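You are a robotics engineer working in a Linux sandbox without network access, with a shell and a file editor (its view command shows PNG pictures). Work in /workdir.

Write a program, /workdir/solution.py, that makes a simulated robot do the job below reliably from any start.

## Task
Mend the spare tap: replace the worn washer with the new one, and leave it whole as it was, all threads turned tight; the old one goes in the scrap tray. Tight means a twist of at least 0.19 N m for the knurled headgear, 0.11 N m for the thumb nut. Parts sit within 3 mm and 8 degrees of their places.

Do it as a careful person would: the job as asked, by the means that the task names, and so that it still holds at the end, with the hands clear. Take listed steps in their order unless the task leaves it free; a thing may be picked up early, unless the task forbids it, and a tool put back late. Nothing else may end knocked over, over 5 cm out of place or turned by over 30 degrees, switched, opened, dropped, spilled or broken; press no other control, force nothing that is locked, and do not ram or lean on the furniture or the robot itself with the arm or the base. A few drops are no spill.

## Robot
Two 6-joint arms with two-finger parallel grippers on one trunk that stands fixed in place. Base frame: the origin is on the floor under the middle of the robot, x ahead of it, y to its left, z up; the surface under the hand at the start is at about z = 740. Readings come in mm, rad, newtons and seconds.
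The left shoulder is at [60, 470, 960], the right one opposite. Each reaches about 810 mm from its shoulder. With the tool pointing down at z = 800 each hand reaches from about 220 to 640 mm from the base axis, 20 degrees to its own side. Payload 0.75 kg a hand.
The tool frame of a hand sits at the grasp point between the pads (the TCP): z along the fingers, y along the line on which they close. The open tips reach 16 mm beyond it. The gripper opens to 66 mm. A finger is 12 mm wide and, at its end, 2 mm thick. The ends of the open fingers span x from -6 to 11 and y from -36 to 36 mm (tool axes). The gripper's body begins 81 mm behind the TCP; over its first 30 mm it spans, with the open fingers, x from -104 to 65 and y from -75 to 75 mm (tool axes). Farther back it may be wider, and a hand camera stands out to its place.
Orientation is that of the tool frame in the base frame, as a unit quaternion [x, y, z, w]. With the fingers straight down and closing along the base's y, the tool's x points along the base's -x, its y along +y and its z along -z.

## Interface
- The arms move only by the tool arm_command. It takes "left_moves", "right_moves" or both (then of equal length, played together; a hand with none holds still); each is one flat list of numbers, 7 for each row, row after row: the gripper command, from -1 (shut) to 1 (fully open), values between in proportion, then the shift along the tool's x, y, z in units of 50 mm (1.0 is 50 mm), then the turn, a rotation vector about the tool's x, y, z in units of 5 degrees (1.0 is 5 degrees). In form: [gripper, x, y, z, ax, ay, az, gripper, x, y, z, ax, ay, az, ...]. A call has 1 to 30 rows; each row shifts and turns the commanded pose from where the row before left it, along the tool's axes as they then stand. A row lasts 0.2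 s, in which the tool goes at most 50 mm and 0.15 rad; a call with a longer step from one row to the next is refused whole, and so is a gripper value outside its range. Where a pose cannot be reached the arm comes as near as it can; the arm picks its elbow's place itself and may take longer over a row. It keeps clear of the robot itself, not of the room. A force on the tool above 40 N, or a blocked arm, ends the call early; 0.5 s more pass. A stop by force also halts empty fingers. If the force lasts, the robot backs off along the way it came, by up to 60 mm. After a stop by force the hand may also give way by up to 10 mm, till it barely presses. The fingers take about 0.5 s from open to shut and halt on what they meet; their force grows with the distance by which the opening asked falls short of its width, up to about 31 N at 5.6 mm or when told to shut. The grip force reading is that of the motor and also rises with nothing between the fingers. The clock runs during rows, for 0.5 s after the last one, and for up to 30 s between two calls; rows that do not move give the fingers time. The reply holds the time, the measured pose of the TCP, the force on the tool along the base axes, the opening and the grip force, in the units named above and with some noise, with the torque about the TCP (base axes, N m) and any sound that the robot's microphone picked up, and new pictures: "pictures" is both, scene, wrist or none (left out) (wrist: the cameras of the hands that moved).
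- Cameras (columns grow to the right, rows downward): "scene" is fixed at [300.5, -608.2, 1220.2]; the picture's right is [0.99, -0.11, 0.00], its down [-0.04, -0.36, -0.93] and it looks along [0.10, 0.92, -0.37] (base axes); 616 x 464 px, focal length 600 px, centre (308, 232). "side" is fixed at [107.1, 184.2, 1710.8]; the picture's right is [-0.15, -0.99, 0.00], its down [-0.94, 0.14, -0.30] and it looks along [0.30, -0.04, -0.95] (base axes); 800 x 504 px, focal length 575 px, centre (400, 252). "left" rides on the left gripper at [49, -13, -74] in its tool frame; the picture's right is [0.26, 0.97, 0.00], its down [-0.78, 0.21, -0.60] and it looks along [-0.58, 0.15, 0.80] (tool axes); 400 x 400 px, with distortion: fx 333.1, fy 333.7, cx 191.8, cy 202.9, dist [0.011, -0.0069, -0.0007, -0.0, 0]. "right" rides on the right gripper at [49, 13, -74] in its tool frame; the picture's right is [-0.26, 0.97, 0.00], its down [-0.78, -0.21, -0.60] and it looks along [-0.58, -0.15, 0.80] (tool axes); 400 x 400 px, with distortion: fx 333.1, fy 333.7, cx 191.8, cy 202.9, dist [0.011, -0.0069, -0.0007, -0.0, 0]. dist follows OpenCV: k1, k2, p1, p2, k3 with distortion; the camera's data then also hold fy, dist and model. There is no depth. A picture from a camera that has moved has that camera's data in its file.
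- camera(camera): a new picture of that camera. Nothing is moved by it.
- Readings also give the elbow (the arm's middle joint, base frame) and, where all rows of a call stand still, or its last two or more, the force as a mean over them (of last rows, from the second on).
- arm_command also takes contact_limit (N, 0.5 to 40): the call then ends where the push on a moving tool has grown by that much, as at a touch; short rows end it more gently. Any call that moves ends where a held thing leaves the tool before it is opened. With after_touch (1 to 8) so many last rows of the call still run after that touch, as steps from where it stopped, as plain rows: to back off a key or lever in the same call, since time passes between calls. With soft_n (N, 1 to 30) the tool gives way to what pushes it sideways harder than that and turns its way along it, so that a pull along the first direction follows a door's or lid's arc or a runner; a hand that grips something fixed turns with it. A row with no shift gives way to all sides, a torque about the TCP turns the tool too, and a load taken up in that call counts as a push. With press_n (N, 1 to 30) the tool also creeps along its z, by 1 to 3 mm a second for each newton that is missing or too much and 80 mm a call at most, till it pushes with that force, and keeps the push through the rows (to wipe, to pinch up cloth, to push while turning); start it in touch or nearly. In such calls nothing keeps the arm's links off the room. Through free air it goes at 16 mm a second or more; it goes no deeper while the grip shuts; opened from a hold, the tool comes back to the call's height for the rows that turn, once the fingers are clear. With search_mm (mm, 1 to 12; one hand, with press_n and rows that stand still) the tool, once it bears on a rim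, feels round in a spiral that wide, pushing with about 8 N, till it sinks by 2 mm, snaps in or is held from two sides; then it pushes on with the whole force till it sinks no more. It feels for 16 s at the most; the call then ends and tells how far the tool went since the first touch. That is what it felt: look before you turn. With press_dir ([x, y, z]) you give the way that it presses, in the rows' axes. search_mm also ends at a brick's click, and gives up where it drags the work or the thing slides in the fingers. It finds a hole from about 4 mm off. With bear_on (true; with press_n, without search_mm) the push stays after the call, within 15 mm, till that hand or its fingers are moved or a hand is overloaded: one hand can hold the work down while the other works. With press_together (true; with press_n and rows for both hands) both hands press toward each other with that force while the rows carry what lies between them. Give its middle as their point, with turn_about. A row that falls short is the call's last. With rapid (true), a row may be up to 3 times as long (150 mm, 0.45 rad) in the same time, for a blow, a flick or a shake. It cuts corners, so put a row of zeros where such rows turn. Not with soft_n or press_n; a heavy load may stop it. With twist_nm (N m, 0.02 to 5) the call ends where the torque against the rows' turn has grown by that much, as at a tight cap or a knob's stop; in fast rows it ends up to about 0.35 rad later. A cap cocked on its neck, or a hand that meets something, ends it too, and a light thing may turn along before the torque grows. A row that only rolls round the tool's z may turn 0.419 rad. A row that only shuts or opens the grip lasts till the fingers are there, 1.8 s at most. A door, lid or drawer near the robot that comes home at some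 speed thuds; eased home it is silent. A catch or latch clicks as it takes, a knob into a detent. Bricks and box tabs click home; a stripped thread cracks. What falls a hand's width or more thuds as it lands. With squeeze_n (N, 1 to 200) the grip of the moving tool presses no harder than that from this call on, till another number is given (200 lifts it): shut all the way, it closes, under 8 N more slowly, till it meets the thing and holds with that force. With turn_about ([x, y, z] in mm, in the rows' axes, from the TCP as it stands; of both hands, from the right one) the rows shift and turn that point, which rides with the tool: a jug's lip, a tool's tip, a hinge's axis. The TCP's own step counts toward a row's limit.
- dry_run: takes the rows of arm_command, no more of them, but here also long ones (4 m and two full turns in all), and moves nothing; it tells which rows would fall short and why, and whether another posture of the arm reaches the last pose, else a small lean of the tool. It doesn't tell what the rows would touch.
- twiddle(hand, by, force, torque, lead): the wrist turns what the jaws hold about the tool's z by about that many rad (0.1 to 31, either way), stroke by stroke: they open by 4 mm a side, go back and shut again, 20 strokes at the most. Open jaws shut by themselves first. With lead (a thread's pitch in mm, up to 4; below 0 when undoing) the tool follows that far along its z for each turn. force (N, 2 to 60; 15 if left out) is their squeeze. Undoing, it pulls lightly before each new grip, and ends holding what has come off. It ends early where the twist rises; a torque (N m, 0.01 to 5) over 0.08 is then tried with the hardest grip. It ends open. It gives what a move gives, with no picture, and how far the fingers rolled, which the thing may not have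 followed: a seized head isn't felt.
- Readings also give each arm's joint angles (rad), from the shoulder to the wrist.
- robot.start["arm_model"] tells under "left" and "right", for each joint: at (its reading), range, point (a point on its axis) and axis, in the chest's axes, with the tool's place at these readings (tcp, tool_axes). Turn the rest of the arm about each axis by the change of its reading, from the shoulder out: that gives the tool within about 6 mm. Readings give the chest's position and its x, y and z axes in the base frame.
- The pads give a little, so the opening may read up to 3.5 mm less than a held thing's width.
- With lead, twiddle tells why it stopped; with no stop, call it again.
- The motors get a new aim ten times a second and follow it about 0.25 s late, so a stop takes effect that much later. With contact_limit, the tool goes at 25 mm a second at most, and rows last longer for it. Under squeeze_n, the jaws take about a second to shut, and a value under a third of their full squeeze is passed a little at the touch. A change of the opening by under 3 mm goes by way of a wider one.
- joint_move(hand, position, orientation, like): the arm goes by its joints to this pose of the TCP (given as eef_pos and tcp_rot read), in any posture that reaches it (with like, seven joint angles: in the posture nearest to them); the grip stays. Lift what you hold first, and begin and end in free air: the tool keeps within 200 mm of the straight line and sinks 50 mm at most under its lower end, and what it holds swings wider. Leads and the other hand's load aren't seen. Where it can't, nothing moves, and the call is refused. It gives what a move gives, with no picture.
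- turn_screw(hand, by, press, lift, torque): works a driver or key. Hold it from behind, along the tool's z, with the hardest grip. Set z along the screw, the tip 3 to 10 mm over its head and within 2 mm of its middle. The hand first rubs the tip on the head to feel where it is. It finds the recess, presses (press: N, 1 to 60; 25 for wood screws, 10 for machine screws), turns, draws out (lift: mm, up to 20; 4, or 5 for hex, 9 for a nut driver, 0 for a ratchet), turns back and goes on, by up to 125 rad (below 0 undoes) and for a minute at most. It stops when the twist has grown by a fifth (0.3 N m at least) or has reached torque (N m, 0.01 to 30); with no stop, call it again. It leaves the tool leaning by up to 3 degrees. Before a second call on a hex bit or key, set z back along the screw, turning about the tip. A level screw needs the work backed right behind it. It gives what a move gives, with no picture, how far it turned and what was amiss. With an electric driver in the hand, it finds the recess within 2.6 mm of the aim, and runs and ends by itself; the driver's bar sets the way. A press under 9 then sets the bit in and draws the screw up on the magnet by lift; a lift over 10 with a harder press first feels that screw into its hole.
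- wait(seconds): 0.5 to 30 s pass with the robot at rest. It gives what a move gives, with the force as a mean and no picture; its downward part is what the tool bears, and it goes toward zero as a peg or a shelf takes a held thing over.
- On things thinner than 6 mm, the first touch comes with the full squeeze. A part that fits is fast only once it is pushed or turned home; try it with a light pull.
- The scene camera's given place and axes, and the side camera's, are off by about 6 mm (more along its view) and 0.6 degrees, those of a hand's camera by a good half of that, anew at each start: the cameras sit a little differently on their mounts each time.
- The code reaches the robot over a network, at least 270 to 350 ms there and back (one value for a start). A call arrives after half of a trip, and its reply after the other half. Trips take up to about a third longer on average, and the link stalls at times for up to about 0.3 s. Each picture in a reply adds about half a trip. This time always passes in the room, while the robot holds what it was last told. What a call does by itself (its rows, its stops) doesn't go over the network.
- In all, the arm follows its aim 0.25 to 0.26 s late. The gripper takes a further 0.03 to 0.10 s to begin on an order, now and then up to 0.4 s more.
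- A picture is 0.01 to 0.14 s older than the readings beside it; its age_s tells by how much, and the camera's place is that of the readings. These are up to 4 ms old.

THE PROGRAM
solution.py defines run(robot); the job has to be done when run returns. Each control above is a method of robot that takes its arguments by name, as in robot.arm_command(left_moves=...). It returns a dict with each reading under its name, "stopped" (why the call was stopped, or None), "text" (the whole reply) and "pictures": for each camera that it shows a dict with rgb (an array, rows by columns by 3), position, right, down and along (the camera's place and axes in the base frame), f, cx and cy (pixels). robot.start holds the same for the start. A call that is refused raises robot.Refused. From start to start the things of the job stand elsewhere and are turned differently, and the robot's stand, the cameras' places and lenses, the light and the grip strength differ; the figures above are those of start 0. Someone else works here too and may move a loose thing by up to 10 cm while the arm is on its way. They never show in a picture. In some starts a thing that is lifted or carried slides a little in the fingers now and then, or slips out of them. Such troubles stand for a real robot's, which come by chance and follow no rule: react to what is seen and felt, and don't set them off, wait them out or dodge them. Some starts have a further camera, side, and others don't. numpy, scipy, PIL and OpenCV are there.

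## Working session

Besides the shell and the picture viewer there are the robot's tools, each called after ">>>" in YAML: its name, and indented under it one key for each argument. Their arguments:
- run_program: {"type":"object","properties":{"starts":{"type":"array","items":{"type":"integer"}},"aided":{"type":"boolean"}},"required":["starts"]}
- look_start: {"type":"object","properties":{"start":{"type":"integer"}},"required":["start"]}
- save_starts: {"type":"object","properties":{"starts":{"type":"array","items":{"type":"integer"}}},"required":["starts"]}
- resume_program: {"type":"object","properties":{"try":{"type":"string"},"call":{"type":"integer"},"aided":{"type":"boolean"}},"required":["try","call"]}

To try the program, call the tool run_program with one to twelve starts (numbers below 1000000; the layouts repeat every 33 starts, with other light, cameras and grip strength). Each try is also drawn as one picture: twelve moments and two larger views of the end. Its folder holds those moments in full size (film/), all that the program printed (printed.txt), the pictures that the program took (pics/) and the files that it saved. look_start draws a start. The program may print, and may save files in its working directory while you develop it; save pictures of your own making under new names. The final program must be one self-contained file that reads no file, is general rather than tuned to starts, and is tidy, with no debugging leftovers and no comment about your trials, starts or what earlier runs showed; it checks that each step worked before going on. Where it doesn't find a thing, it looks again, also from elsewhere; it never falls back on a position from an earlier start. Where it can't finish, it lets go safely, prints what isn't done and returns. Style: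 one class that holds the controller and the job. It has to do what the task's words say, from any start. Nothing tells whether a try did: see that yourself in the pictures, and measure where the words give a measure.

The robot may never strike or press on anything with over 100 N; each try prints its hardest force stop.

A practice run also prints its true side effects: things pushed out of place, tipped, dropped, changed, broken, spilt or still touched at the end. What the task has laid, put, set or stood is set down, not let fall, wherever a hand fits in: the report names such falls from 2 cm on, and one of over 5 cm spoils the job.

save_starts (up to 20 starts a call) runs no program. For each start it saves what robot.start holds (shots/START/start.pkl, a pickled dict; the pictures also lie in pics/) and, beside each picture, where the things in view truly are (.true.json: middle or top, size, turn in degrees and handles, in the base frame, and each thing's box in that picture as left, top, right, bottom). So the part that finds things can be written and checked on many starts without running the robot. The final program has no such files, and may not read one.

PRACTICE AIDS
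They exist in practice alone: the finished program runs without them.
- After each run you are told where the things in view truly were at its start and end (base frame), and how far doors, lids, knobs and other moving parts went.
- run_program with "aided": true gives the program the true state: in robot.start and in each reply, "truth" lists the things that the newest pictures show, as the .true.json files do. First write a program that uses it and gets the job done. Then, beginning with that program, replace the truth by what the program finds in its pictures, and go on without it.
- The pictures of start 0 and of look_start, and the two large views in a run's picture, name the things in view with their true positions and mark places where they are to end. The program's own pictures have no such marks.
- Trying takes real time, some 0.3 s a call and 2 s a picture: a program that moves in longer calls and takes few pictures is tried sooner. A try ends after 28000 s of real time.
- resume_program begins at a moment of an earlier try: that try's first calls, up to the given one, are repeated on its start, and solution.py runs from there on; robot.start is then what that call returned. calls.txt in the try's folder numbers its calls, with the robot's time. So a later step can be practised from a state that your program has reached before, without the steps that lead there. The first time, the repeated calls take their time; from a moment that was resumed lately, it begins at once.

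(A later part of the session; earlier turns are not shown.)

>>> run_program:
  starts: [100,101,102,103,104,105,106,107,108,109,110,111]

```text
start 100: the program ran to its end; ended at 1074 s after 495 calls; force stops 0; side effects: none; picture: runs/054_start100/film.png
truly, at the start (base frame, mm): new washer middle [454.0, 12.0, 759.0], turned 89.0 degrees; bell cover middle [336.0, 100.0, 838.0], turned -90.0 degrees; cross handle middle [336.0, 100.0, 870.0], turned -90.0 degrees; thumb nut middle [336.0, 100.0, 885.0], turned -90.0 degrees; scrap top [391.0, 265.0, 744.0], turned -88.0 degrees; red tin middle [291.0, -235.0, 763.0], turned 0.0 degrees; yellow tin middle [471.0, -235.0, 763.0], turned 0.0 degrees; scrap tray middle [391.0, 265.0, 753.0], turned -88.0 degrees; tap leaflet middle [633.0, 81.0, 873.0], turned -101.0 degrees
truly, at the end (base frame, mm): new washer middle [336.0, 99.0, 817.0], turned -154.0 degrees; bell cover middle [336.0, 99.0, 838.0], turned -88.0 degrees; cross handle middle [336.0, 100.0, 870.0], turned -86.0 degrees; thumb nut middle [336.0, 100.0, 885.0], turned 61.0 degrees; worn washer middle [392.0, 265.0, 763.0], turned -68.0 degrees; scrap top [392.0, 264.0, 744.0], turned -88.0 degrees; scrap tray middle [392.0, 264.0, 753.0], turned -88.0 degrees; long spoon middle [234.0, -451.0, 757.0], turned -90.0 degrees; spoon rest middle [234.0, -448.0, 748.0], turned -90.0 degrees; rice rack middle [331.0, -375.0, 755.0], turned -90.0 degrees; divider middle [341.0, -541.0, 755.0], turned -30.0 degrees; red tin middle [291.0, -235.0, 763.0], turned 0.0 degrees; tiffin frame middle [446.0, -450.0, 820.0], turned -90.0 degrees; tap leaflet middle [633.0, 81.0, 873.0], turned -101.0 degrees; yellow tin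 middle [471.0, -235.0, 763.0], turned 0.0 degrees
The tap is mended.

start 101: the program ran to its end; ended at 1119 s after 528 calls; force stops 0; side effects: none; picture: runs/054_start101/film.png
truly, at the start (base frame, mm): new washer middle [243.0, 176.0, 759.0], turned 13.0 degrees; bell cover middle [336.0, 100.0, 838.0], turned -90.0 degrees; cross handle middle [336.0, 100.0, 870.0], turned -90.0 degrees; thumb nut middle [336.0, 100.0, 885.0], turned -90.0 degrees; scrap top [391.0, 265.0, 744.0], turned -88.0 degrees; scrap tray middle [391.0, 265.0, 753.0], turned -88.0 degrees; red tin middle [291.0, -235.0, 763.0], turned 0.0 degrees; yellow tin middle [471.0, -235.0, 763.0], turned 0.0 degrees; tap leaflet middle [671.0, 48.0, 873.0], turned -89.0 degrees
truly, at the end (base frame, mm): new washer middle [337.0, 99.0, 817.0], turned -33.0 degrees; bell cover middle [336.0, 99.0, 838.0], turned -88.0 degrees; cross handle middle [336.0, 100.0, 870.0], turned -91.0 degrees; thumb nut middle [336.0, 100.0, 885.0], turned 60.0 degrees; worn washer middle [392.0, 264.0, 763.0], turned -69.0 degrees; scrap top [393.0, 264.0, 744.0], turned -88.0 degrees; scrap tray middle [393.0, 264.0, 753.0], turned -88.0 degrees; long spoon middle [234.0, -451.0, 757.0], turned -90.0 degrees; spoon rest middle [234.0, -448.0, 748.0], turned -90.0 degrees; rice rack middle [331.0, -375.0, 755.0], turned -90.0 degrees; divider middle [341.0, -541.0, 755.0], turned -30.0 degrees; red tin middle [291.0, -235.0, 763.0], turned 0.0 degrees; tiffin frame middle [446.0, -450.0, 820.0], turned -90.0 degrees; yellow tin middle [471.0, -235.0, 763.0], turned 0.0 degrees
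The tap is mended.

start 102: the program ran to its end; ended at 1226 s after 576 calls; force stops 0; side effects: none; picture: runs/054_start102/film.png
truly, at the start (base frame, mm): new washer middle [255.0, -15.0, 759.0], turned -128.0 degrees; bell cover middle [336.0, 100.0, 838.0], turned -90.0 degrees; cross handle middle [336.0, 100.0, 870.0], turned -90.0 degrees; thumb nut middle [336.0, 100.0, 885.0], turned -90.0 degrees; scrap top [391.0, 265.0, 744.0], turned -88.0 degrees; red tin middle [291.0, -235.0, 763.0], turned 0.0 degrees; yellow tin middle [471.0, -235.0, 763.0], turned 0.0 degrees; scrap tray middle [391.0, 265.0, 753.0], turned -88.0 degrees; tap leaflet middle [663.0, 68.0, 873.0], turned -88.0 degrees; rice rack middle [331.0, -375.0, 755.0], turned -90.0 degrees
truly, at the end (base frame, mm): new washer middle [337.0, 100.0, 817.0], turned -158.0 degrees; bell cover middle [337.0, 99.0, 838.0], turned -87.0 degrees; cross handle middle [336.0, 100.0, 870.0], turned -81.0 degrees; thumb nut middle [336.0, 100.0, 885.0], turned -115.0 degrees; worn washer middle [393.0, 264.0, 763.0], turned -68.0 degrees; scrap top [391.0, 265.0, 744.0], turned -88.0 degrees; scrap tray middle [391.0, 265.0, 753.0], turned -88.0 degrees; long spoon middle [234.0, -451.0, 757.0], turned -90.0 degrees; spoon rest middle [234.0, -448.0, 748.0], turned -90.0 degrees; rice rack middle [331.0, -375.0, 755.0], turned -90.0 degrees; divider middle [341.0, -541.0, 755.0], turned -30.0 degrees; red tin middle [291.0, -235.0, 763.0], turned 0.0 degrees; tiffin frame middle [446.0, -450.0, 820.0], turned -90.0 degrees; yellow tin middle [471.0, -235.0, 763.0], turned 0.0 degrees
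Setback: the nut slipped in the fingers.
Setback: the nut slipped in the fingers.
The tap is mended.

start 103: the program ran to its end; ended at 1349 s after 552 calls; force stops 0; side effects: none; picture: runs/054_start103/film.png
truly, at the start (base frame, mm): new washer middle [339.0, 35.0, 759.0], turned 17.0 degrees; bell cover middle [386.0, 150.0, 838.0], turned -90.0 degrees; cross handle middle [386.0, 150.0, 870.0], turned -90.0 degrees; thumb nut middle [386.0, 150.0, 885.0], turned -90.0 degrees; scrap top [441.0, 315.0, 744.0], turned -88.0 degrees; red tin middle [341.0, -185.0, 763.0], turned 0.0 degrees; scrap tray middle [441.0, 315.0, 753.0], turned -88.0 degrees; yellow tin middle [521.0, -185.0, 763.0], turned 0.0 degrees; tap leaflet middle [645.0, 119.0, 873.0], turned -99.0 degrees; rice rack middle [381.0, -325.0, 755.0], turned -90.0 degrees
truly, at the end (base frame, mm): new washer middle [386.0, 151.0, 817.0], turned 39.0 degrees; bell cover middle [339.0, 341.0, 760.0], turned -70.0 degrees; cross handle middle [334.0, 252.0, 762.0], turned -69.0 degrees; knurled headgear middle [299.0, 27.0, 754.0], turned -134.0 degrees; thumb nut middle [332.0, 255.0, 748.0], turned 5.0 degrees; worn washer middle [441.0, 315.0, 763.0], turned -68.0 degrees; scrap top [441.0, 315.0, 744.0], turned -88.0 degrees; scrap tray middle [441.0, 315.0, 753.0], turned -88.0 degrees; long spoon middle [284.0, -401.0, 757.0], turned -90.0 degrees; spoon rest middle [284.0, -398.0, 748.0], turned -90.0 degrees; divider middle [391.0, -491.0, 755.0], turned -30.0 degrees; rice rack middle [381.0, -325.0, 755.0], turned -90.0 degrees; tiffin frame middle [496.0, -400.0, 820.0], turned -90.0 degrees; red tin middle [341.0, -185.0, 763.0], turned 0.0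 degrees; tap leaflet middle [645.0, 119.0, 873.0], turned -99.0 degrees
Setback: the headgear slipped in the fingers.
Setback: the headgear needs a better grip.
Setback: the headgear needs a better grip.
Setback: something is in the way of the headgear.
Setback: something is in the way of the headgear.
Setback: something is in the way of the headgear.
Setback: something is in the way of the headgear.
Setback: something is in the way of the headgear.
Setback: something is in the way of the headgear.
Setback: something is in the way of the headgear.
Stopped because a step keeps failing. Not done: fitting the headgear, fitting the bell, fitting the handle, fitting the nut.
Setback: something is in the way of the headgear.
Setback: something is in the way of the headgear.
Setback: something is in the way of the headgear.
Setback: something is in the way of the headgear.
Setback: something is in the way of the headgear.
Setback: something is in the way of the headgear.
Setback: something is in the way of the headgear.
Setback: something is in the way of the headgear.
Setback: something is in the way of the headgear.
Setback: something is in the way of the headgear.

start 104: the program ran to its end; ended at 1101 s after 516 calls; force stops 0; side effects: none; picture: runs/054_start104/film.png
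truly, at the start (base frame, mm): new washer middle [506.0, 81.0, 759.0], turned 0.0 degrees; bell cover middle [336.0, 100.0, 838.0], turned -90.0 degrees; cross handle middle [336.0, 100.0, 870.0], turned -90.0 degrees; thumb nut middle [336.0, 100.0, 885.0], turned -90.0 degrees; scrap top [391.0, 265.0, 744.0], turned -88.0 degrees; scrap tray middle [391.0, 265.0, 753.0], turned -88.0 degrees; red tin middle [291.0, -235.0, 763.0], turned 0.0 degrees; yellow tin middle [471.0, -235.0, 763.0], turned 0.0 degrees; tap leaflet middle [658.0, 104.0, 873.0], turned -84.0 degrees
truly, at the end (base frame, mm): new washer middle [336.0, 100.0, 817.0], turned -42.0 degrees; bell cover middle [336.0, 100.0, 838.0], turned -90.0 degrees; cross handle middle [336.0, 100.0, 870.0], turned -85.0 degrees; knurled headgear middle [336.0, 100.0, 848.0], turned -86.0 degrees; thumb nut middle [336.0, 100.0, 885.0], turned 58.0 degrees; scrap top [392.0, 264.0, 744.0], turned -88.0 degrees; scrap tray middle [392.0, 264.0, 753.0], turned -88.0 degrees; long spoon middle [234.0, -451.0, 757.0], turned -90.0 degrees; spoon rest middle [234.0, -448.0, 748.0], turned -90.0 degrees; rice rack middle [331.0, -375.0, 755.0], turned -90.0 degrees; divider middle [341.0, -541.0, 755.0], turned -30.0 degrees; red tin middle [291.0, -235.0, 763.0], turned 0.0 degrees; tiffin frame middle [446.0, -450.0, 820.0], turned -90.0 degrees; tap leaflet middle [658.0, 104.0, 873.0], turned -84.0 degrees; yellow tin middle [471.0, -235.0, 763.0], turned 0.0 degrees
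The tap is mended.

start 105: the program ran to its end; ended at 1161 s after 553 calls; force stops 0; side effects: none; picture: runs/054_start105/film.png
truly, at the start (base frame, mm): new washer middle [324.0, 78.0, 759.0], turned 50.0 degrees; bell cover middle [436.0, 100.0, 838.0], turned -90.0 degrees; cross handle middle [436.0, 100.0, 870.0], turned -90.0 degrees; thumb nut middle [436.0, 100.0, 885.0], turned -90.0 degrees; scrap top [491.0, 265.0, 744.0], turned -88.0 degrees; scrap tray middle [491.0, 265.0, 753.0], turned -88.0 degrees; red tin middle [391.0, -235.0, 763.0], turned 0.0 degrees
truly, at the end (base frame, mm): new washer middle [436.0, 99.0, 817.0], turned 59.0 degrees; bell cover middle [436.0, 99.0, 838.0], turned -90.0 degrees; cross handle middle [436.0, 100.0, 870.0], turned -89.0 degrees; thumb nut middle [436.0, 100.0, 885.0], turned 70.0 degrees; worn washer middle [490.0, 265.0, 763.0], turned -71.0 degrees; scrap top [491.0, 265.0, 744.0], turned -88.0 degrees; scrap tray middle [491.0, 265.0, 753.0], turned -88.0 degrees; long spoon middle [334.0, -451.0, 757.0], turned -90.0 degrees; spoon rest middle [334.0, -448.0, 748.0], turned -90.0 degrees; rice rack middle [431.0, -375.0, 755.0], turned -90.0 degrees; divider middle [441.0, -541.0, 755.0], turned -30.0 degrees; red tin middle [391.0, -235.0, 763.0], turned 0.0 degrees; tiffin frame middle [546.0, -450.0, 820.0], turned -90.0 degrees
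The tap is mended.

start 106: the program ran to its end; ended at 1103 s after 507 calls; force stops 1, the hardest at 40 N; side effects: none; picture: runs/054_start106/film.png
truly, at the start (base frame, mm): new washer middle [242.0, -41.0, 759.0], turned -148.0 degrees; bell cover middle [336.0, 100.0, 838.0], turned -90.0 degrees; cross handle middle [336.0, 100.0, 870.0], turned -90.0 degrees; thumb nut middle [336.0, 100.0, 885.0], turned -90.0 degrees; scrap top [391.0, 265.0, 744.0], turned -88.0 degrees; red tin middle [291.0, -235.0, 763.0], turned 0.0 degrees; scrap tray middle [391.0, 265.0, 753.0], turned -88.0 degrees; yellow tin middle [471.0, -235.0, 763.0], turned 0.0 degrees; tap leaflet middle [622.0, 75.0, 873.0], turned -82.0 degrees
truly, at the end (base frame, mm): new washer middle [336.0, 100.0, 817.0], turned 168.0 degrees; bell cover middle [337.0, 99.0, 838.0], turned -89.0 degrees; cross handle middle [336.0, 100.0, 870.0], turned -82.0 degrees; thumb nut middle [336.0, 100.0, 885.0], turned 61.0 degrees; scrap top [391.0, 265.0, 744.0], turned -88.0 degrees; scrap tray middle [391.0, 265.0, 753.0], turned -88.0 degrees; long spoon middle [234.0, -451.0, 757.0], turned -90.0 degrees; spoon rest middle [234.0, -448.0, 748.0], turned -90.0 degrees; rice rack middle [331.0, -375.0, 755.0], turned -90.0 degrees; divider middle [341.0, -541.0, 755.0], turned -30.0 degrees; red tin middle [291.0, -235.0, 763.0], turned 0.0 degrees; tiffin frame middle [446.0, -450.0, 820.0], turned -90.0 degrees; tap leaflet middle [622.0, 75.0, 873.0], turned -82.0 degrees; yellow tin middle [471.0, -235.0, 763.0], turned 0.0 degrees
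The tap is mended.

start 107: the program ran to its end; ended at 1103 s after 511 calls; force stops 0; side effects: none; picture: runs/054_start107/film.png
truly, at the start (base frame, mm): new washer middle [289.0, -33.0, 759.0], turned -42.0 degrees; bell cover middle [336.0, 100.0, 838.0], turned -90.0 degrees; cross handle middle [336.0, 100.0, 870.0], turned -90.0 degrees; thumb nut middle [336.0, 100.0, 885.0], turned -90.0 degrees; scrap top [391.0, 265.0, 744.0], turned -88.0 degrees; red tin middle [291.0, -235.0, 763.0], turned 0.0 degrees; tap leaflet middle [612.0, 85.0, 873.0], turned -95.0 degrees; yellow tin middle [471.0, -235.0, 763.0], turned 0.0 degrees; scrap tray middle [391.0, 265.0, 753.0], turned -88.0 degrees
truly, at the end (base frame, mm): new washer middle [337.0, 99.0, 817.0], turned -29.0 degrees; bell cover middle [337.0, 100.0, 838.0], turned 91.0 degrees; cross handle middle [336.0, 100.0, 870.0], turned -84.0 degrees; thumb nut middle [336.0, 100.0, 885.0], turned 49.0 degrees; worn washer middle [391.0, 264.0, 763.0], turned -68.0 degrees; scrap top [392.0, 264.0, 744.0], turned -88.0 degrees; scrap tray middle [392.0, 264.0, 753.0], turned -88.0 degrees; long spoon middle [234.0, -451.0, 757.0], turned -90.0 degrees; spoon rest middle [234.0, -448.0, 748.0], turned -90.0 degrees; rice rack middle [331.0, -375.0, 755.0], turned -90.0 degrees; divider middle [341.0, -541.0, 755.0], turned -30.0 degrees; red tin middle [291.0, -235.0, 763.0], turned 0.0 degrees; tiffin frame middle [446.0, -450.0, 820.0], turned -90.0 degrees; tap leaflet middle [612.0, 85.0, 873.0], turned -95.0 degrees; yellow tin middle [471.0, -235.0, 763.0], turned 0.0 degrees
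The tap is mended.

start 108: the program ran to its end; ended at 1126 s after 514 calls; force stops 0; side effects: none; picture: runs/054_start108/film.png
truly, at the start (base frame, mm): new washer middle [268.0, 58.0, 759.0], turned 90.0 degrees; bell cover middle [386.0, 150.0, 838.0], turned -90.0 degrees; cross handle middle [386.0, 150.0, 870.0], turned -90.0 degrees; thumb nut middle [386.0, 150.0, 885.0], turned -90.0 degrees; scrap top [441.0, 315.0, 744.0], turned -88.0 degrees; red tin middle [341.0, -185.0, 763.0], turned 0.0 degrees; scrap tray middle [441.0, 315.0, 753.0], turned -88.0 degrees; yellow tin middle [521.0, -185.0, 763.0], turned 0.0 degrees
truly, at the end (base frame, mm): new washer middle [387.0, 149.0, 817.0], turned 123.0 degrees; bell cover middle [387.0, 149.0, 838.0], turned -90.0 degrees; cross handle middle [386.0, 150.0, 870.0], turned -172.0 degrees; thumb nut middle [386.0, 150.0, 885.0], turned 69.0 degrees; worn washer middle [442.0, 314.0, 763.0], turned -68.0 degrees; scrap top [441.0, 315.0, 744.0], turned -88.0 degrees; scrap tray middle [441.0, 315.0, 753.0], turned -88.0 degrees; long spoon middle [284.0, -401.0, 757.0], turned -90.0 degrees; spoon rest middle [284.0, -398.0, 748.0], turned -90.0 degrees; divider middle [391.0, -491.0, 755.0], turned -30.0 degrees; rice rack middle [381.0, -325.0, 755.0], turned -90.0 degrees; tiffin frame middle [496.0, -400.0, 820.0], turned -90.0 degrees; red tin middle [341.0, -185.0, 763.0], turned 0.0 degrees; tap leaflet middle [681.0, 148.0, 873.0], turned -89.0 degrees
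The tap is mended.

start 109: the program ran to its end; ended at 1164 s after 543 calls; force stops 0; side effects: none; picture: runs/054_start109/film.png
truly, at the start (base frame, mm): new washer middle [348.0, -4.0, 759.0], turned -83.0 degrees; bell cover middle [386.0, 100.0, 838.0], turned -90.0 degrees; cross handle middle [386.0, 100.0, 870.0], turned -90.0 degrees; thumb nut middle [386.0, 100.0, 885.0], turned -90.0 degrees; scrap top [441.0, 265.0, 744.0], turned -88.0 degrees; red tin middle [341.0, -235.0, 763.0], turned 0.0 degrees; yellow tin middle [521.0, -235.0, 763.0], turned 0.0 degrees; tap leaflet middle [629.0, 121.0, 873.0], turned -88.0 degrees; rice rack middle [381.0, -375.0, 755.0], turned -90.0 degrees; scrap tray middle [441.0, 265.0, 753.0], turned -88.0 degrees
truly, at the end (base frame, mm): new washer middle [385.0, 100.0, 817.0], turned -65.0 degrees; bell cover middle [387.0, 99.0, 838.0], turned -90.0 degrees; cross handle middle [386.0, 100.0, 870.0], turned -82.0 degrees; knurled headgear middle [386.0, 100.0, 848.0], turned -81.0 degrees; thumb nut middle [386.0, 100.0, 885.0], turned 66.0 degrees; worn washer middle [441.0, 265.0, 763.0], turned -111.0 degrees; scrap top [440.0, 265.0, 744.0], turned -88.0 degrees; scrap tray middle [440.0, 265.0, 753.0], turned -88.0 degrees; long spoon middle [284.0, -451.0, 757.0], turned -90.0 degrees; spoon rest middle [284.0, -448.0, 748.0], turned -90.0 degrees; rice rack middle [381.0, -375.0, 755.0], turned -90.0 degrees; red tin middle [341.0, -235.0, 763.0], turned 0.0 degrees; divider middle [391.0, -541.0, 755.0], turned -30.0 degrees; tap leaflet middle [629.0, 121.0, 873.0], turned -88.0 degrees; tiffin frame middle [496.0, -450.0, 820.0], turned -90.0 degrees
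Setback: the headgear slipped in the fingers.
The tap is mended.

start 110: the program ran to its end; ended at 817 s after 390 calls; force stops 0; side effects: none; picture: runs/054_start110/film.png
truly, at the start (base frame, mm): new washer middle [401.0, 10.0, 759.0], turned -33.0 degrees; bell cover middle [336.0, 100.0, 838.0], turned -90.0 degrees; cross handle middle [336.0, 100.0, 870.0], turned -90.0 degrees; thumb nut middle [336.0, 100.0, 885.0], turned -90.0 degrees; scrap top [391.0, 265.0, 744.0], turned -88.0 degrees; red tin middle [291.0, -235.0, 763.0], turned 0.0 degrees; scrap tray middle [391.0, 265.0, 753.0], turned -88.0 degrees; yellow tin middle [471.0, -235.0, 763.0], turned 0.0 degrees; tap leaflet middle [629.0, 86.0, 873.0], turned -97.0 degrees
truly, at the end (base frame, mm): new washer middle [401.0, 10.0, 759.0], turned -33.0 degrees; bell cover middle [336.0, 100.0, 838.0], turned -90.0 degrees; cross handle middle [336.0, 100.0, 870.0], turned -90.0 degrees; knurled headgear middle [336.0, 100.0, 848.0], turned -90.0 degrees; thumb nut middle [335.0, 128.0, 758.0], turned 80.0 degrees; scrap top [391.0, 265.0, 744.0], turned -88.0 degrees; scrap tray middle [391.0, 265.0, 753.0], turned -88.0 degrees; long spoon middle [234.0, -451.0, 757.0], turned -90.0 degrees; spoon rest middle [234.0, -448.0, 748.0], turned -90.0 degrees; rice rack middle [331.0, -375.0, 755.0], turned -90.0 degrees; divider middle [341.0, -541.0, 755.0], turned -30.0 degrees; red tin middle [291.0, -235.0, 763.0], turned 0.0 degrees; tiffin frame middle [446.0, -450.0, 820.0], turned -90.0 degrees; tap leaflet middle [629.0, 86.0, 873.0], turned -97.0 degrees; yellow tin middle [471.0, -235.0, 763.0], turned 0.0 degrees
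Setback: the nut slipped in the fingers.
Setback: the nut is nowhere to be seen.
Setback: the nut is nowhere to be seen.
Setback: the nut is nowhere to be seen.
Setback: the nut is nowhere to be seen.
Setback: the nut is nowhere to be seen.
Setback: the nut is nowhere to be seen.
Setback: the nut is nowhere to be seen.
Setback: the nut is nowhere to be seen.
Setback: the nut is nowhere to be seen.
Stopped because a step keeps failing. Not done: taking off the nut, taking off the handle, taking off the bell, taking off the headgear, taking off the worn washer, fitting the new washer, fitting the headgear, fitting the bell, fitting the handle, fitting the nut.

start 111: the program ran to its end; ended at 1110 s after 520 calls; force stops 0; side effects: none; picture: runs/054_start111/film.png
truly, at the start (base frame, mm): new washer middle [372.0, 136.0, 759.0], turned 165.0 degrees; bell cover middle [436.0, 100.0, 838.0], turned -90.0 degrees; cross handle middle [436.0, 100.0, 870.0], turned -90.0 degrees; knurled headgear middle [436.0, 100.0, 848.0], turned -90.0 degrees; thumb nut middle [436.0, 100.0, 885.0], turned -90.0 degrees; scrap top [491.0, 265.0, 744.0], turned -88.0 degrees; red tin middle [391.0, -235.0, 763.0], turned 0.0 degrees; yellow tin middle [571.0, -235.0, 763.0], turned 0.0 degrees; scrap tray middle [491.0, 265.0, 753.0], turned -88.0 degrees; tap leaflet middle [691.0, 118.0, 873.0], turned -97.0 degrees; rice rack middle [431.0, -375.0, 755.0], turned -90.0 degrees
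truly, at the end (base frame, mm): new washer middle [436.0, 99.0, 817.0], turned -177.0 degrees; bell cover middle [437.0, 99.0, 838.0], turned -90.0 degrees; cross handle middle [436.0, 100.0, 870.0], turned -169.0 degrees; thumb nut middle [436.0, 100.0, 885.0], turned 53.0 degrees; worn washer middle [491.0, 264.0, 763.0], turned -71.0 degrees; scrap top [491.0, 265.0, 744.0], turned -88.0 degrees; scrap tray middle [491.0, 265.0, 753.0], turned -88.0 degrees; long spoon middle [334.0, -451.0, 757.0], turned -90.0 degrees; spoon rest middle [334.0, -448.0, 748.0], turned -90.0 degrees; rice rack middle [431.0, -375.0, 755.0], turned -90.0 degrees; red tin middle [391.0, -235.0, 763.0], turned 0.0 degrees; divider middle [441.0, -541.0, 755.0], turned -30.0 degrees
The tap is mended.
```

View /workdir/runs/054_start110/film.png

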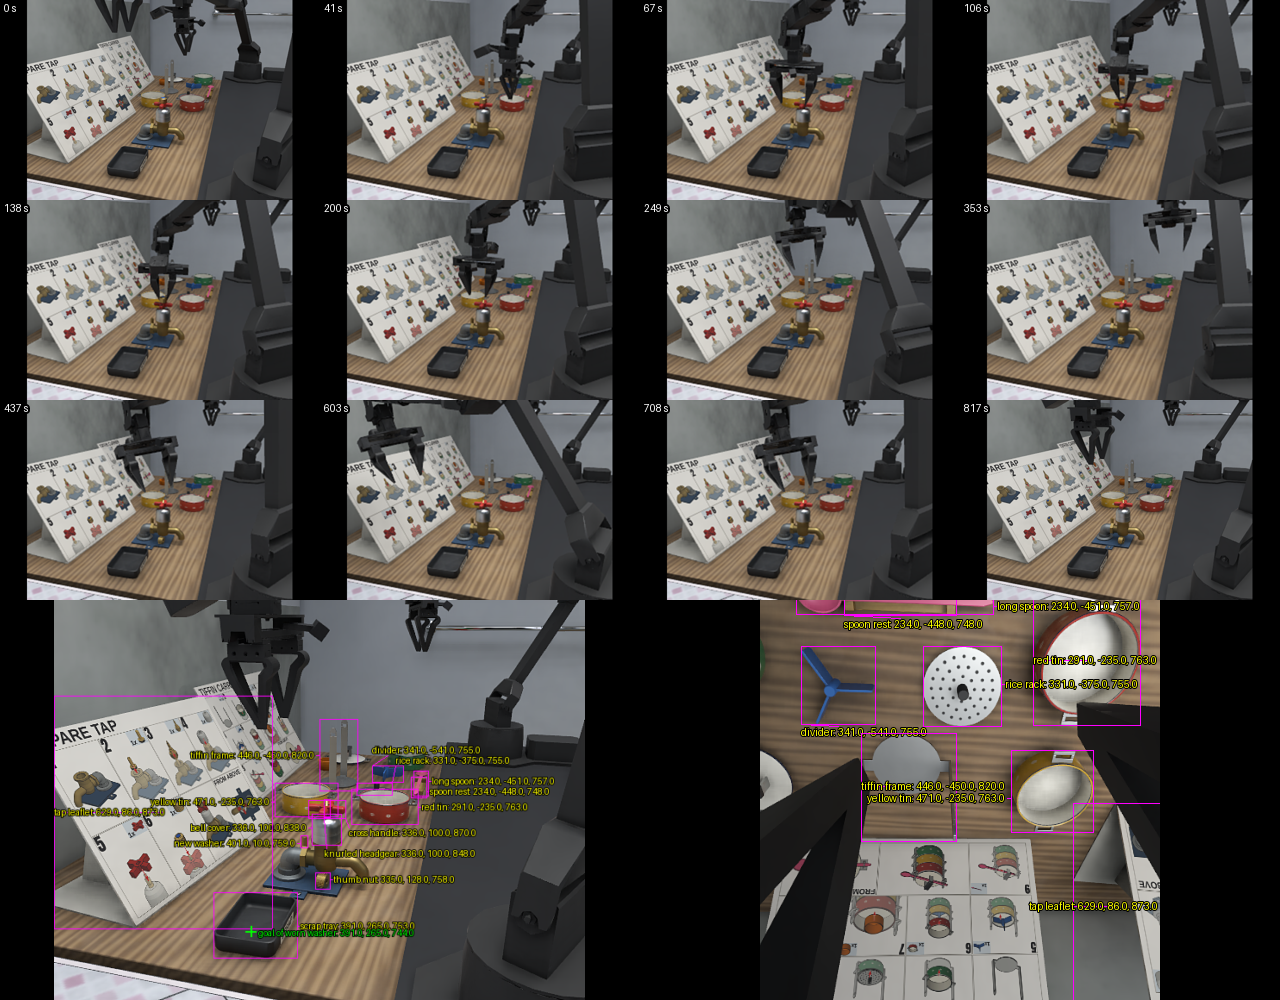

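View /workdir/runs/054_start103/film.png

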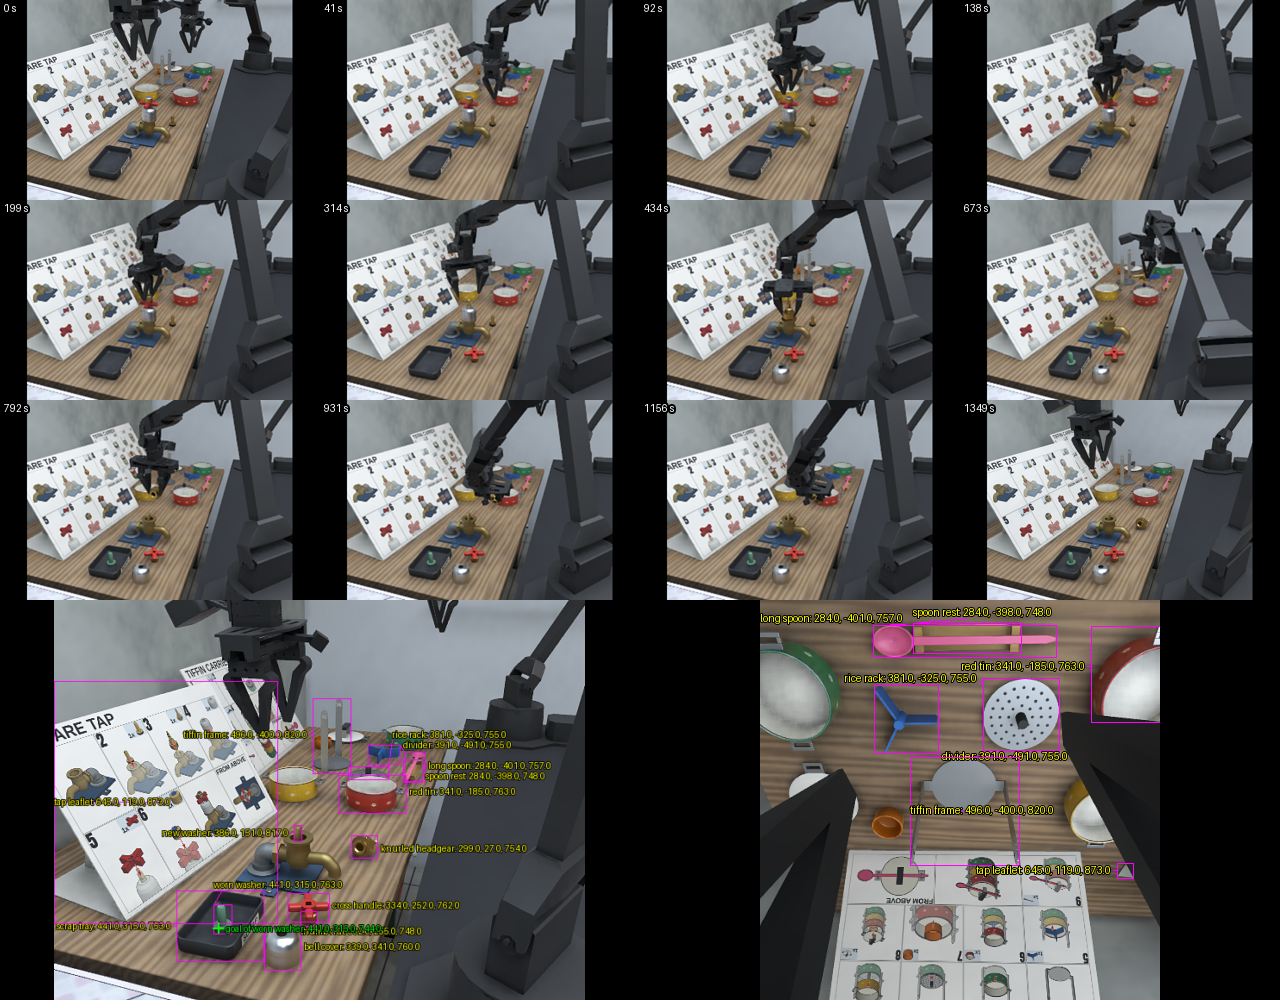

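```bash
cd /workdir; ls runs/054_start110 runs/054_start110/pics | head -60; cat tmp/hist.py; cat dev/dbg2.py dev/dbg3.py
```

```text
runs/054_start110:
calls.txt
film
film.png
pics
printed.txt
solution.py

runs/054_start110/pics:
000_left.json
000_left.png
000_right.json
000_right.png
000_scene.json
000_scene.png
000_side.json
000_side.png
004_left.json
004_left.png
007_left.json
007_left.png
009_left.json
009_left.png
012_left.json
012_left.png
014_left.json
014_left.png
017_left.json
017_left.png
020_left.json
020_left.png
022_left.json
022_left.png
025_left.json
025_left.png
027_left.json
027_left.png
030_left.json
030_left.png
033_left.json
033_left.png
036_left.json
036_left.png
038_left.json
038_left.png
042_left.json
042_left.png
045_left.json
045_left.png
048_left.json
048_left.png
110_left.json
110_left.png
114_left.json
114_left.png
116_left.json
116_left.png
118_left.json
118_left.png
120_left.json
import sys,glob,pickle,numpy as np
sys.path.insert(0,'/workdir/dev')
for run in sys.argv[1:]:
    last={}
    print(run)
    for f in sorted(glob.glob(f'runs/{run}/v*.pkl')):
        v=pickle.load(open(f,'rb'))
        for t in v['tr']:
            if t['name'] in('thumb nut','cross handle','bell cover','knurled headgear','worn washer','new washer','scrap tray'):
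                p=np.r_[t['centre'][:2],t['foot_top_z'][0]-740]
                if t['name'] in last and np.abs(last[t['name']]-p).max()>4 and (v['held'] is None or v['held'] not in t['name']): print('  ',f[-7:-4],'held',v['held'],t['name'],last[t['name']],'->',p,'t',t['tilt'])
                last[t['name']]=p
import sys, pickle, os, time, traceback, importlib
from job import *
import job, see
np.set_printoptions(precision=2, suppress=True, linewidth=220)
TN={'nut':'thumb nut','handle':'cross handle','bell':'bell cover','headgear':'knurled headgear','worn washer':'worn washer','new washer':'new washer','tray':'scrap tray'}
QUIET={'outward','move_above','on_map','chart','settings','top_grasps','side_grasps','wanted_lean','read_arm','forward','inverse','true_tool','tool','tap','on_axis','bearing','joints_for','call','take_in','rows_to','still','play','drive','miss','clear_height','placed','tap_shape','sight_tap','sight_fingers','sweep','grip_is_deep','calibrate','heights','roomiest','rolls','gripping','carrying','facing','persist','look','move','trim','travel'}
def short(a,s=None):
    if isinstance(a,np.ndarray) and a.shape==(4,4):
        o=s.tap()[:3,3] if s is not None and hasattr(s,'tap_guess') else 0
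        return f"<{a[:3,3]-o} y{np.degrees(yaw_of(a)):.0f} l{np.degrees(a[:2,2])}>"
    if isinstance(a,SimpleNamespace):
        if hasattr(a,'smooth'): return f'view{getattr(a,"k","")}'
        return '{'+' '.join(f'{k}={short(v,s)}' for k,v in vars(a).items() if k not in('fit','edges','errors'))+'}'
    if isinstance(a,(float,np.floating)): return f'{a:.2f}'
    if isinstance(a,np.ndarray) and a.size>12: return f'arr{a.shape}'
    return str(a)[:90]
def upgrade(s):
    if not hasattr(s,'stood'): s.stood={n:p[:3,3] for n,p in s.places.items()}
    if hasattr(s,'survey'):
        s.upset=set(); s.false_leads=[]; s.tried_grasps=[]; s.bare,s.papered=np.zeros((2,190,140),bool)
        for v in s.survey: Dev.fill(s,v); s.chart(v)
        del s.survey
class Dev(TapMender):
    def __init__(s,robot,state=None):
        s.f=open('log.txt','w'); s.n=0; s.k=0; s.depth=0; s.t0=robot.start.get('truth'); s.tr=s.t0; s.true_tap=None
        for t in s.t0 or []:
            if t['name']=='bell cover': s.true_tap=np.r_[t['centre'][:2],740]
        if state:
            d=pickle.load(open(state,'rb')); s.__dict__.update(d); s.robot=robot; s.depth=0
            upgrade(s)
        else: super().__init__(robot)
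        for fn in ('fit_shape',):
            def w(*a,_f=getattr(see,fn),**k):
                r=_f(*a,**k); s.last_fit=(a[1],r,a[4]); 
                if hasattr(a[0],'k'): s.overlay(a[0],a[1],r,a[4])
                return r
            setattr(job,fn,w)
    def fill(s,v):
        v.raw=(v.raw if hasattr(v,'raw') else v.smooth).astype(np.float32); s.wood=getattr(s,'wood',WOOD); s.placed(v)
    def overlay(s,v,shape,r,camera):
        k=2; im=cv2.resize(v.smooth,None,fx=k,fy=k,interpolation=cv2.INTER_CUBIC).clip(0,255).astype(np.uint8); cam=np.linalg.inv(r.pose)@camera
        for h in draw(v,cam,shape)[1].values(): cv2.polylines(im,[np.rint(((project(v,h,cam)+.5)*k-.5)*16).astype(np.int32)],True,(0,255,255),1,cv2.LINE_AA,4)
        if r.fit:
            for p in r.fit.edges[:,3:5]: cv2.circle(im,tuple(np.rint((p+.5)*k-.5).astype(int)),1,(255,0,255),-1)
        cv2.putText(im,f'{v.k} {r.score:.2f}',(5,25),0,0.9,(255,255,255),2); cv2.imwrite(f'o{v.k:03d}.jpg',im[...,::-1])
    def say(s,*a): print(f'[{s.n} {s.now["clock"]:.0f}s]' if hasattr(s,'now') else '','  '*s.depth,*a,file=s.f,flush=True)
    def st(s):
        r=s.now; a=s.arm; sd=a.side
        return f"{short(s.tool(),s)} j5 {a.joints[5]:.2f} F{np.array(r.get(sd+'_mean force',r[sd+'_wrist_force']))} Mz {a.torque} w {a.width}"
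    def call(s,name,**k):
        r=super().call(name,**k); s.n+=1
        if r.get('truth'): s.tr=r['truth']
        ex={a:b for a,b in r.items() if a not in ('text','pictures','truth','clock','taken','chest position','chest axes') and not a.startswith(('left_','right_')) and 'allow a turn' not in a and 'stops so' not in a and b is not None}
        if ex: s.say('!!',name,ex)
        return r
    def drive(s,joints,*a,**k):
        A=s.arm; rec=dict(n=s.n,q0=A.joints.copy(),aim0=A.aim.copy(),goal=joints.copy(),held=s.held,args=(a,k),side=A.side)
        r=super().drive(joints,*a,**k); rec.update(q1=A.joints.copy(),aim1=A.aim.copy(),ok=r)
        with open('drives.pkl','ab') as f: pickle.dump(rec,f)
        return r
    def move(s,pose,*a,**k):
        r=super().move(pose,*a,**k); m=s.miss(pose); s.say('· move',m[:3],np.degrees(m[3:]),s.st()); return r
    def trim(s,pose,*a,**k):
        r=super().trim(pose,*a,**k); m=s.miss(pose); s.say('· trim',m[:3],np.degrees(m[3:]),s.st()); return r
    def true_parts(s):
        if s.true_tap is None: return ''
        R=turn(UP*(s.bearing(s.tap()[:3,3])-s.bearing(s.true_tap)))[:2,:2]
        return ' | '.join(f"{n} {(R@(np.array(t['centre'][:2])-s.true_tap[:2])).round(1)} z{t['foot_top_z'][0]-740:.1f} y{t['yaw']} t{t['tilt']}" for n in TN for t in s.tr if t['name']==TN[n] and (n==s.held or n==getattr(s,'topic',None)))
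    def look(s):
        v=super().look(); s.k+=1; v.k=s.k
        d={k:x for k,x in vars(v).items() if k not in('smooth','maps','blocked')}
        d.update(raw=v.raw.astype(np.float16),wood=s.wood,tool=s.tool(),tap=s.tap(),tr=s.tr,true_tap=s.true_tap,held=s.held,in_hand=s.in_hand,places=dict(s.places),mounted=list(s.mounted))
        pickle.dump(d,open(f'v{s.k:03d}.pkl','wb')); s.say('· look',s.k,s.true_parts()); return v
    def mark(s,name):
        d={k:v for k,v in s.__dict__.items() if k not in('robot','f','last_fit','tap_sights','finger_sights')}
        d['now']={k:v for k,v in s.now.items() if k!='pictures'}
        pickle.dump(d,open(f'state_{s.n}.pkl','wb')); s.say('MARK',name,s.n)
def wrapped(name,f):
    def g(s,*a,**k):
        if name in('take_off','put_on','withdraw'): s.mark(f'{name} {a}')
        if a and isinstance(a[0],str) and a[0] in TN: s.topic=a[0]
        t=time.process_time(); s.say('>',name,*[short(x,s) for x in a],*[f'{q}={short(x,s)}' for q,x in k.items()]); s.depth+=1
        try:
            r=f(s,*a,**k)
        except Setback as e:
            s.depth-=1; s.say('X',name,e)
            if name in('take_off','put_on') and s.true_tap is not None: s.topic=a[0]; s.look()
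            raise
        s.depth-=1
        ex=''
        if name=='close_on':
            ih=s.in_hand; ex=f"in_hand {ih[:3,3]} tilt {np.degrees(ih[:2,2])} part {short(s.tool()@ih,s)} w {s.arm.width} "
        if name=='look_at_load': ex=f'in_hand {s.in_hand[:3,3]}'
        if name=='recentre': ex=f'tap {s.tap()[:2,3]}'
        if name in('study_tap','find_tap','get_bearings'): E=s.arm.errors; ex=f"rms {s.calibrate():.2f} {len(s.tap_sights)} {len(s.finger_sights)} {np.degrees(E[:5])} {E[5:9]} {np.degrees(E[9:12])} tap {s.tap()[:2,3]} {np.degrees(yaw_of(s.tap())):.1f}"
        if name in('roll','set_grip'): ex=s.st()
        if r is not None or ex: s.say('<',name,'' if r is None else short(r,s),ex)
        return r
    return g
for name,f in list(vars(TapMender).items()):
    if callable(f) and not isinstance(f,staticmethod) and not name.startswith('_') and name not in QUIET: setattr(Dev,name,wrapped(name,f))
def run(robot,state=None):
    e=Dev(robot,state)
    try: e.mend()
    except Exception: e.say(traceback.format_exc()); print(traceback.format_exc()[-600:])
    print('calls',e.n,'looks',e.k,'clock',e.now['clock'])
def go_on(robot,state,steps,upset=()):
    e=Dev(robot,'/workdir/runs/'+state); e.upset|=set(upset)
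    try:
        for f,n in steps: e.persist(getattr(e,f),n)
    except Exception: e.say(traceback.format_exc()); print(traceback.format_exc()[-300:])
    print('calls',e.n,'looks',e.k,'clock',e.now['clock'])
from dbg2 import *
class Drop(Dev):
    plan=None; extra=True
    def play(s,rows,**o):
        if s.plan and s.held==s.plan[0] and getattr(s,'phase',None)==s.plan[1] and len(rows)>=8 and s.tool()[2,3]>850 and np.abs(np.array(rows)[:,1:3]).sum()>1.0:
            rows=[r.copy() for r in rows]; i=max(2,int((len(rows)-3)*s.plan[2]))
            for r in rows[i:i+2]: r[0]=min(1,(PARTS[s.held].width+9)/33-1)
            rows+=s.still(4); s.say('INJECT',s.plan); s.plan=None
        return super().play(rows,**o)
    def take_off(s,name):
        if s.plan and s.plan[1]=='moved' and name==s.plan[2]:
            n=s.plan[0]; s.places[n]=frame(s.plan[3])@s.places[n]; s.stood[n]=s.places[n][:3,3]; s.say('INJECT',s.plan); s.plan=None
        s.phase='off'; r=super().take_off(name)
        if name=='worn washer' and s.extra:
            s.extra=False; s.say('EXTRA',s.k+1)
            for reach,height in SWEEPS[:2]: list(s.sweep(reach,height,s.bearing(s.tap()[:3,3])+np.array([0,0.28,-0.28,-0.56,0.56])))
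            s.say('EXTRAEND',s.k)
        return r
    def put_on(s,name):
        s.phase='on'; return super().put_on(name)
def run(robot,plans={},extra=False):
    e=Drop(robot); e.plan=plans.get(int(os.getcwd().split('start')[-1])); e.extra=extra
    try: e.mend()
    except Exception: e.say(traceback.format_exc()); print(traceback.format_exc()[-600:])
    print('calls',e.n,'looks',e.k,'clock',e.now['clock'])
```

```bash
cd /workdir; sed -n 95,116p runs/054_start110/calls.txt | cut -c1-260; echo; ls runs/054_start103/pics | grep png | tr '\n' ' '; cat tools/lg.sh tools/ev.sh tmp/show.py
```

```text
95 225.0 s camera
96 230.1 s arm_command
97 230.5 s camera
98 233.2 s arm_command
99 233.6 s camera
100 236.5 s arm_command
101 236.8 s camera
102 239.4 s arm_command
103 239.8 s camera
104 243.6 s arm_command
105 244.0 s camera
106 249.1 s arm_command
107 249.5 s camera
108 252.1 s arm_command
109 252.6 s camera
110 256.3 s arm_command
111 256.8 s camera
112 259.5 s arm_command
113 259.9 s camera
114 263.9 s arm_command
115 264.4 s camera
116 266.9 s arm_command

000_left.png 000_right.png 000_scene.png 000_side.png 004_left.png 007_left.png 009_left.png 012_left.png 014_left.png 017_left.png 020_left.png 022_left.png 025_left.png 027_left.png 030_left.png 033_left.png 036_left.png 038_left.png 042_left.png 045_left.png 048_left.png 116_left.png 133_left.png 148_left.png 164_left.png 180_left.png 198_left.png 236_left.png 248_left.png 261_left.png 273_left.png 277_left.png 281_left.png 285_left.png 287_left.png 291_left.png 312_left.png 316_left.png 322_left.png 325_left.png 327_left.png 333_left.png 337_left.png 340_left.png 345_left.png 349_left.png 351_left.png 352_left.png 357_left.png 370_left.png 375_left.png 379_left.png 385_left.png 389_left.png 391_left.png 392_left.png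 397_left.png 405_left.png 409_left.png 417_left.png 420_left.png 429_left.png 432_left.png 440_left.png 444_left.png 452_left.png 455_left.png 464_left.png 467_left.png 475_left.png 479_left.png 487_left.png 489_left.png 492_left.png 501_left.png 503_left.png 506_left.png 514_left.png 516_left.png 520_left.png 528_left.png 530_left.png 533_left.png 541_left.png 544_left.png 547_left.png 555_left.png 557_left.png 560_left.png 569_left.png 571_left.png 574_left.png 582_left.png 584_left.png 587_left.png 596_left.png 598_left.png 601_left.png #!/bin/bash
# lg.sh run from_call to_call [extra exclude pattern]
awk -v a=$2 -v b=$3 '{n=substr($1,2)+0; if(n>=a&&n<=b)print}' runs/$1/log.txt | grep -vE "> (set_grip|settle|roll|close_on|has_slid|spot|comes_up|sink|free_place|best_grasp)|wanted_lean|< set_grip|MARK${4:+|$4}" | sed -E 's/ +/ /g; s/\[ /[/g; s/ \]/]/g; s/ F\[/ F[/; s/ j5 / j/; s/^\[([0-9]+) [0-9]+s\]/\1/' | sed -E 's/ l\[[^]]*\]> j/> j/; s/\] \[[^]]*\] </] </; s/· //' | cut -c1-150
#!/bin/bash
for d in "$@"; do echo -n "$(basename $d): "; grep -E "> offer|< goes_on|X (take_off|put_on|get_bear|withdraw)|> search|!!|Traceback" $d/log.txt | grep -v "torque grew" | sed -E 's/.*> offer (new )?/|/; s/.*goes_on True.*/T/; s/.*goes_on False.*/f/; s/^\[([0-9]+).*> search (.*)/search@\1(\2)/; s/^\[([0-9]+).*X [a-z_]+ (.*)/X@\1(\2)/; s/^\[([0-9]+).*!!(.{60}).*/!!@\1\2/' | tr '\n' ' '; tail -1 $d/printed.txt; done
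import sys; sys.path.insert(0,'/workdir/tools')
from vw import *
ims=[]
cols=int(sys.argv[1]); k=float(sys.argv[2])
for a in sys.argv[3:]:
    run,ks=a.split(':')
    for n in ks.split(','):
        v=view(run,int(n)); im=cv2.resize(v.rgb,None,fx=k,fy=k,interpolation=cv2.INTER_CUBIC).clip(0,255).astype(np.uint8)
        cv2.putText(im,f'{run[-7:]} {n}',(3,14),0,0.5,(255,255,255),1); ims.append(im)
tile(ims,cols)
```

```bash
cd /workdir; cp solution.py tmp/solution_054.py; printf "import sys; sys.path.insert(0,'/workdir/dev')\nfrom dbg2 import run\n" > solution.py; cat > tmp/pics.py <<'E'
import sys,cv2,numpy as np
cols=int(sys.argv[1]); k=float(sys.argv[2]); ims=[]
for a in sys.argv[3:]:
    run,ks=a.split(':')
    for n in ks.split(','):
        im=cv2.imread(f'/workdir/runs/{run}/pics/{int(n):03d}_left.png'); im=cv2.resize(im,None,fx=k,fy=k,interpolation=cv2.INTER_AREA if k<1 else cv2.INTER_CUBIC)
        cv2.putText(im,f'{run[-7:]} {n}',(3,14),0,0.5,(255,255,255),1); ims.append(im)
while len(ims)%cols: ims.append(ims[0]*0)
cv2.imwrite('/workdir/tmp/a.png',np.vstack([np.hstack(ims[i:i+cols]) for i in range(0,len(ims),cols)]))
E
python tmp/pics.py 5 0.7 054_start103:333,337,340,345,349,351,352,357,370,375,379,385,389,391,392,397,405,409,417,420
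```

```text
(no output)
```

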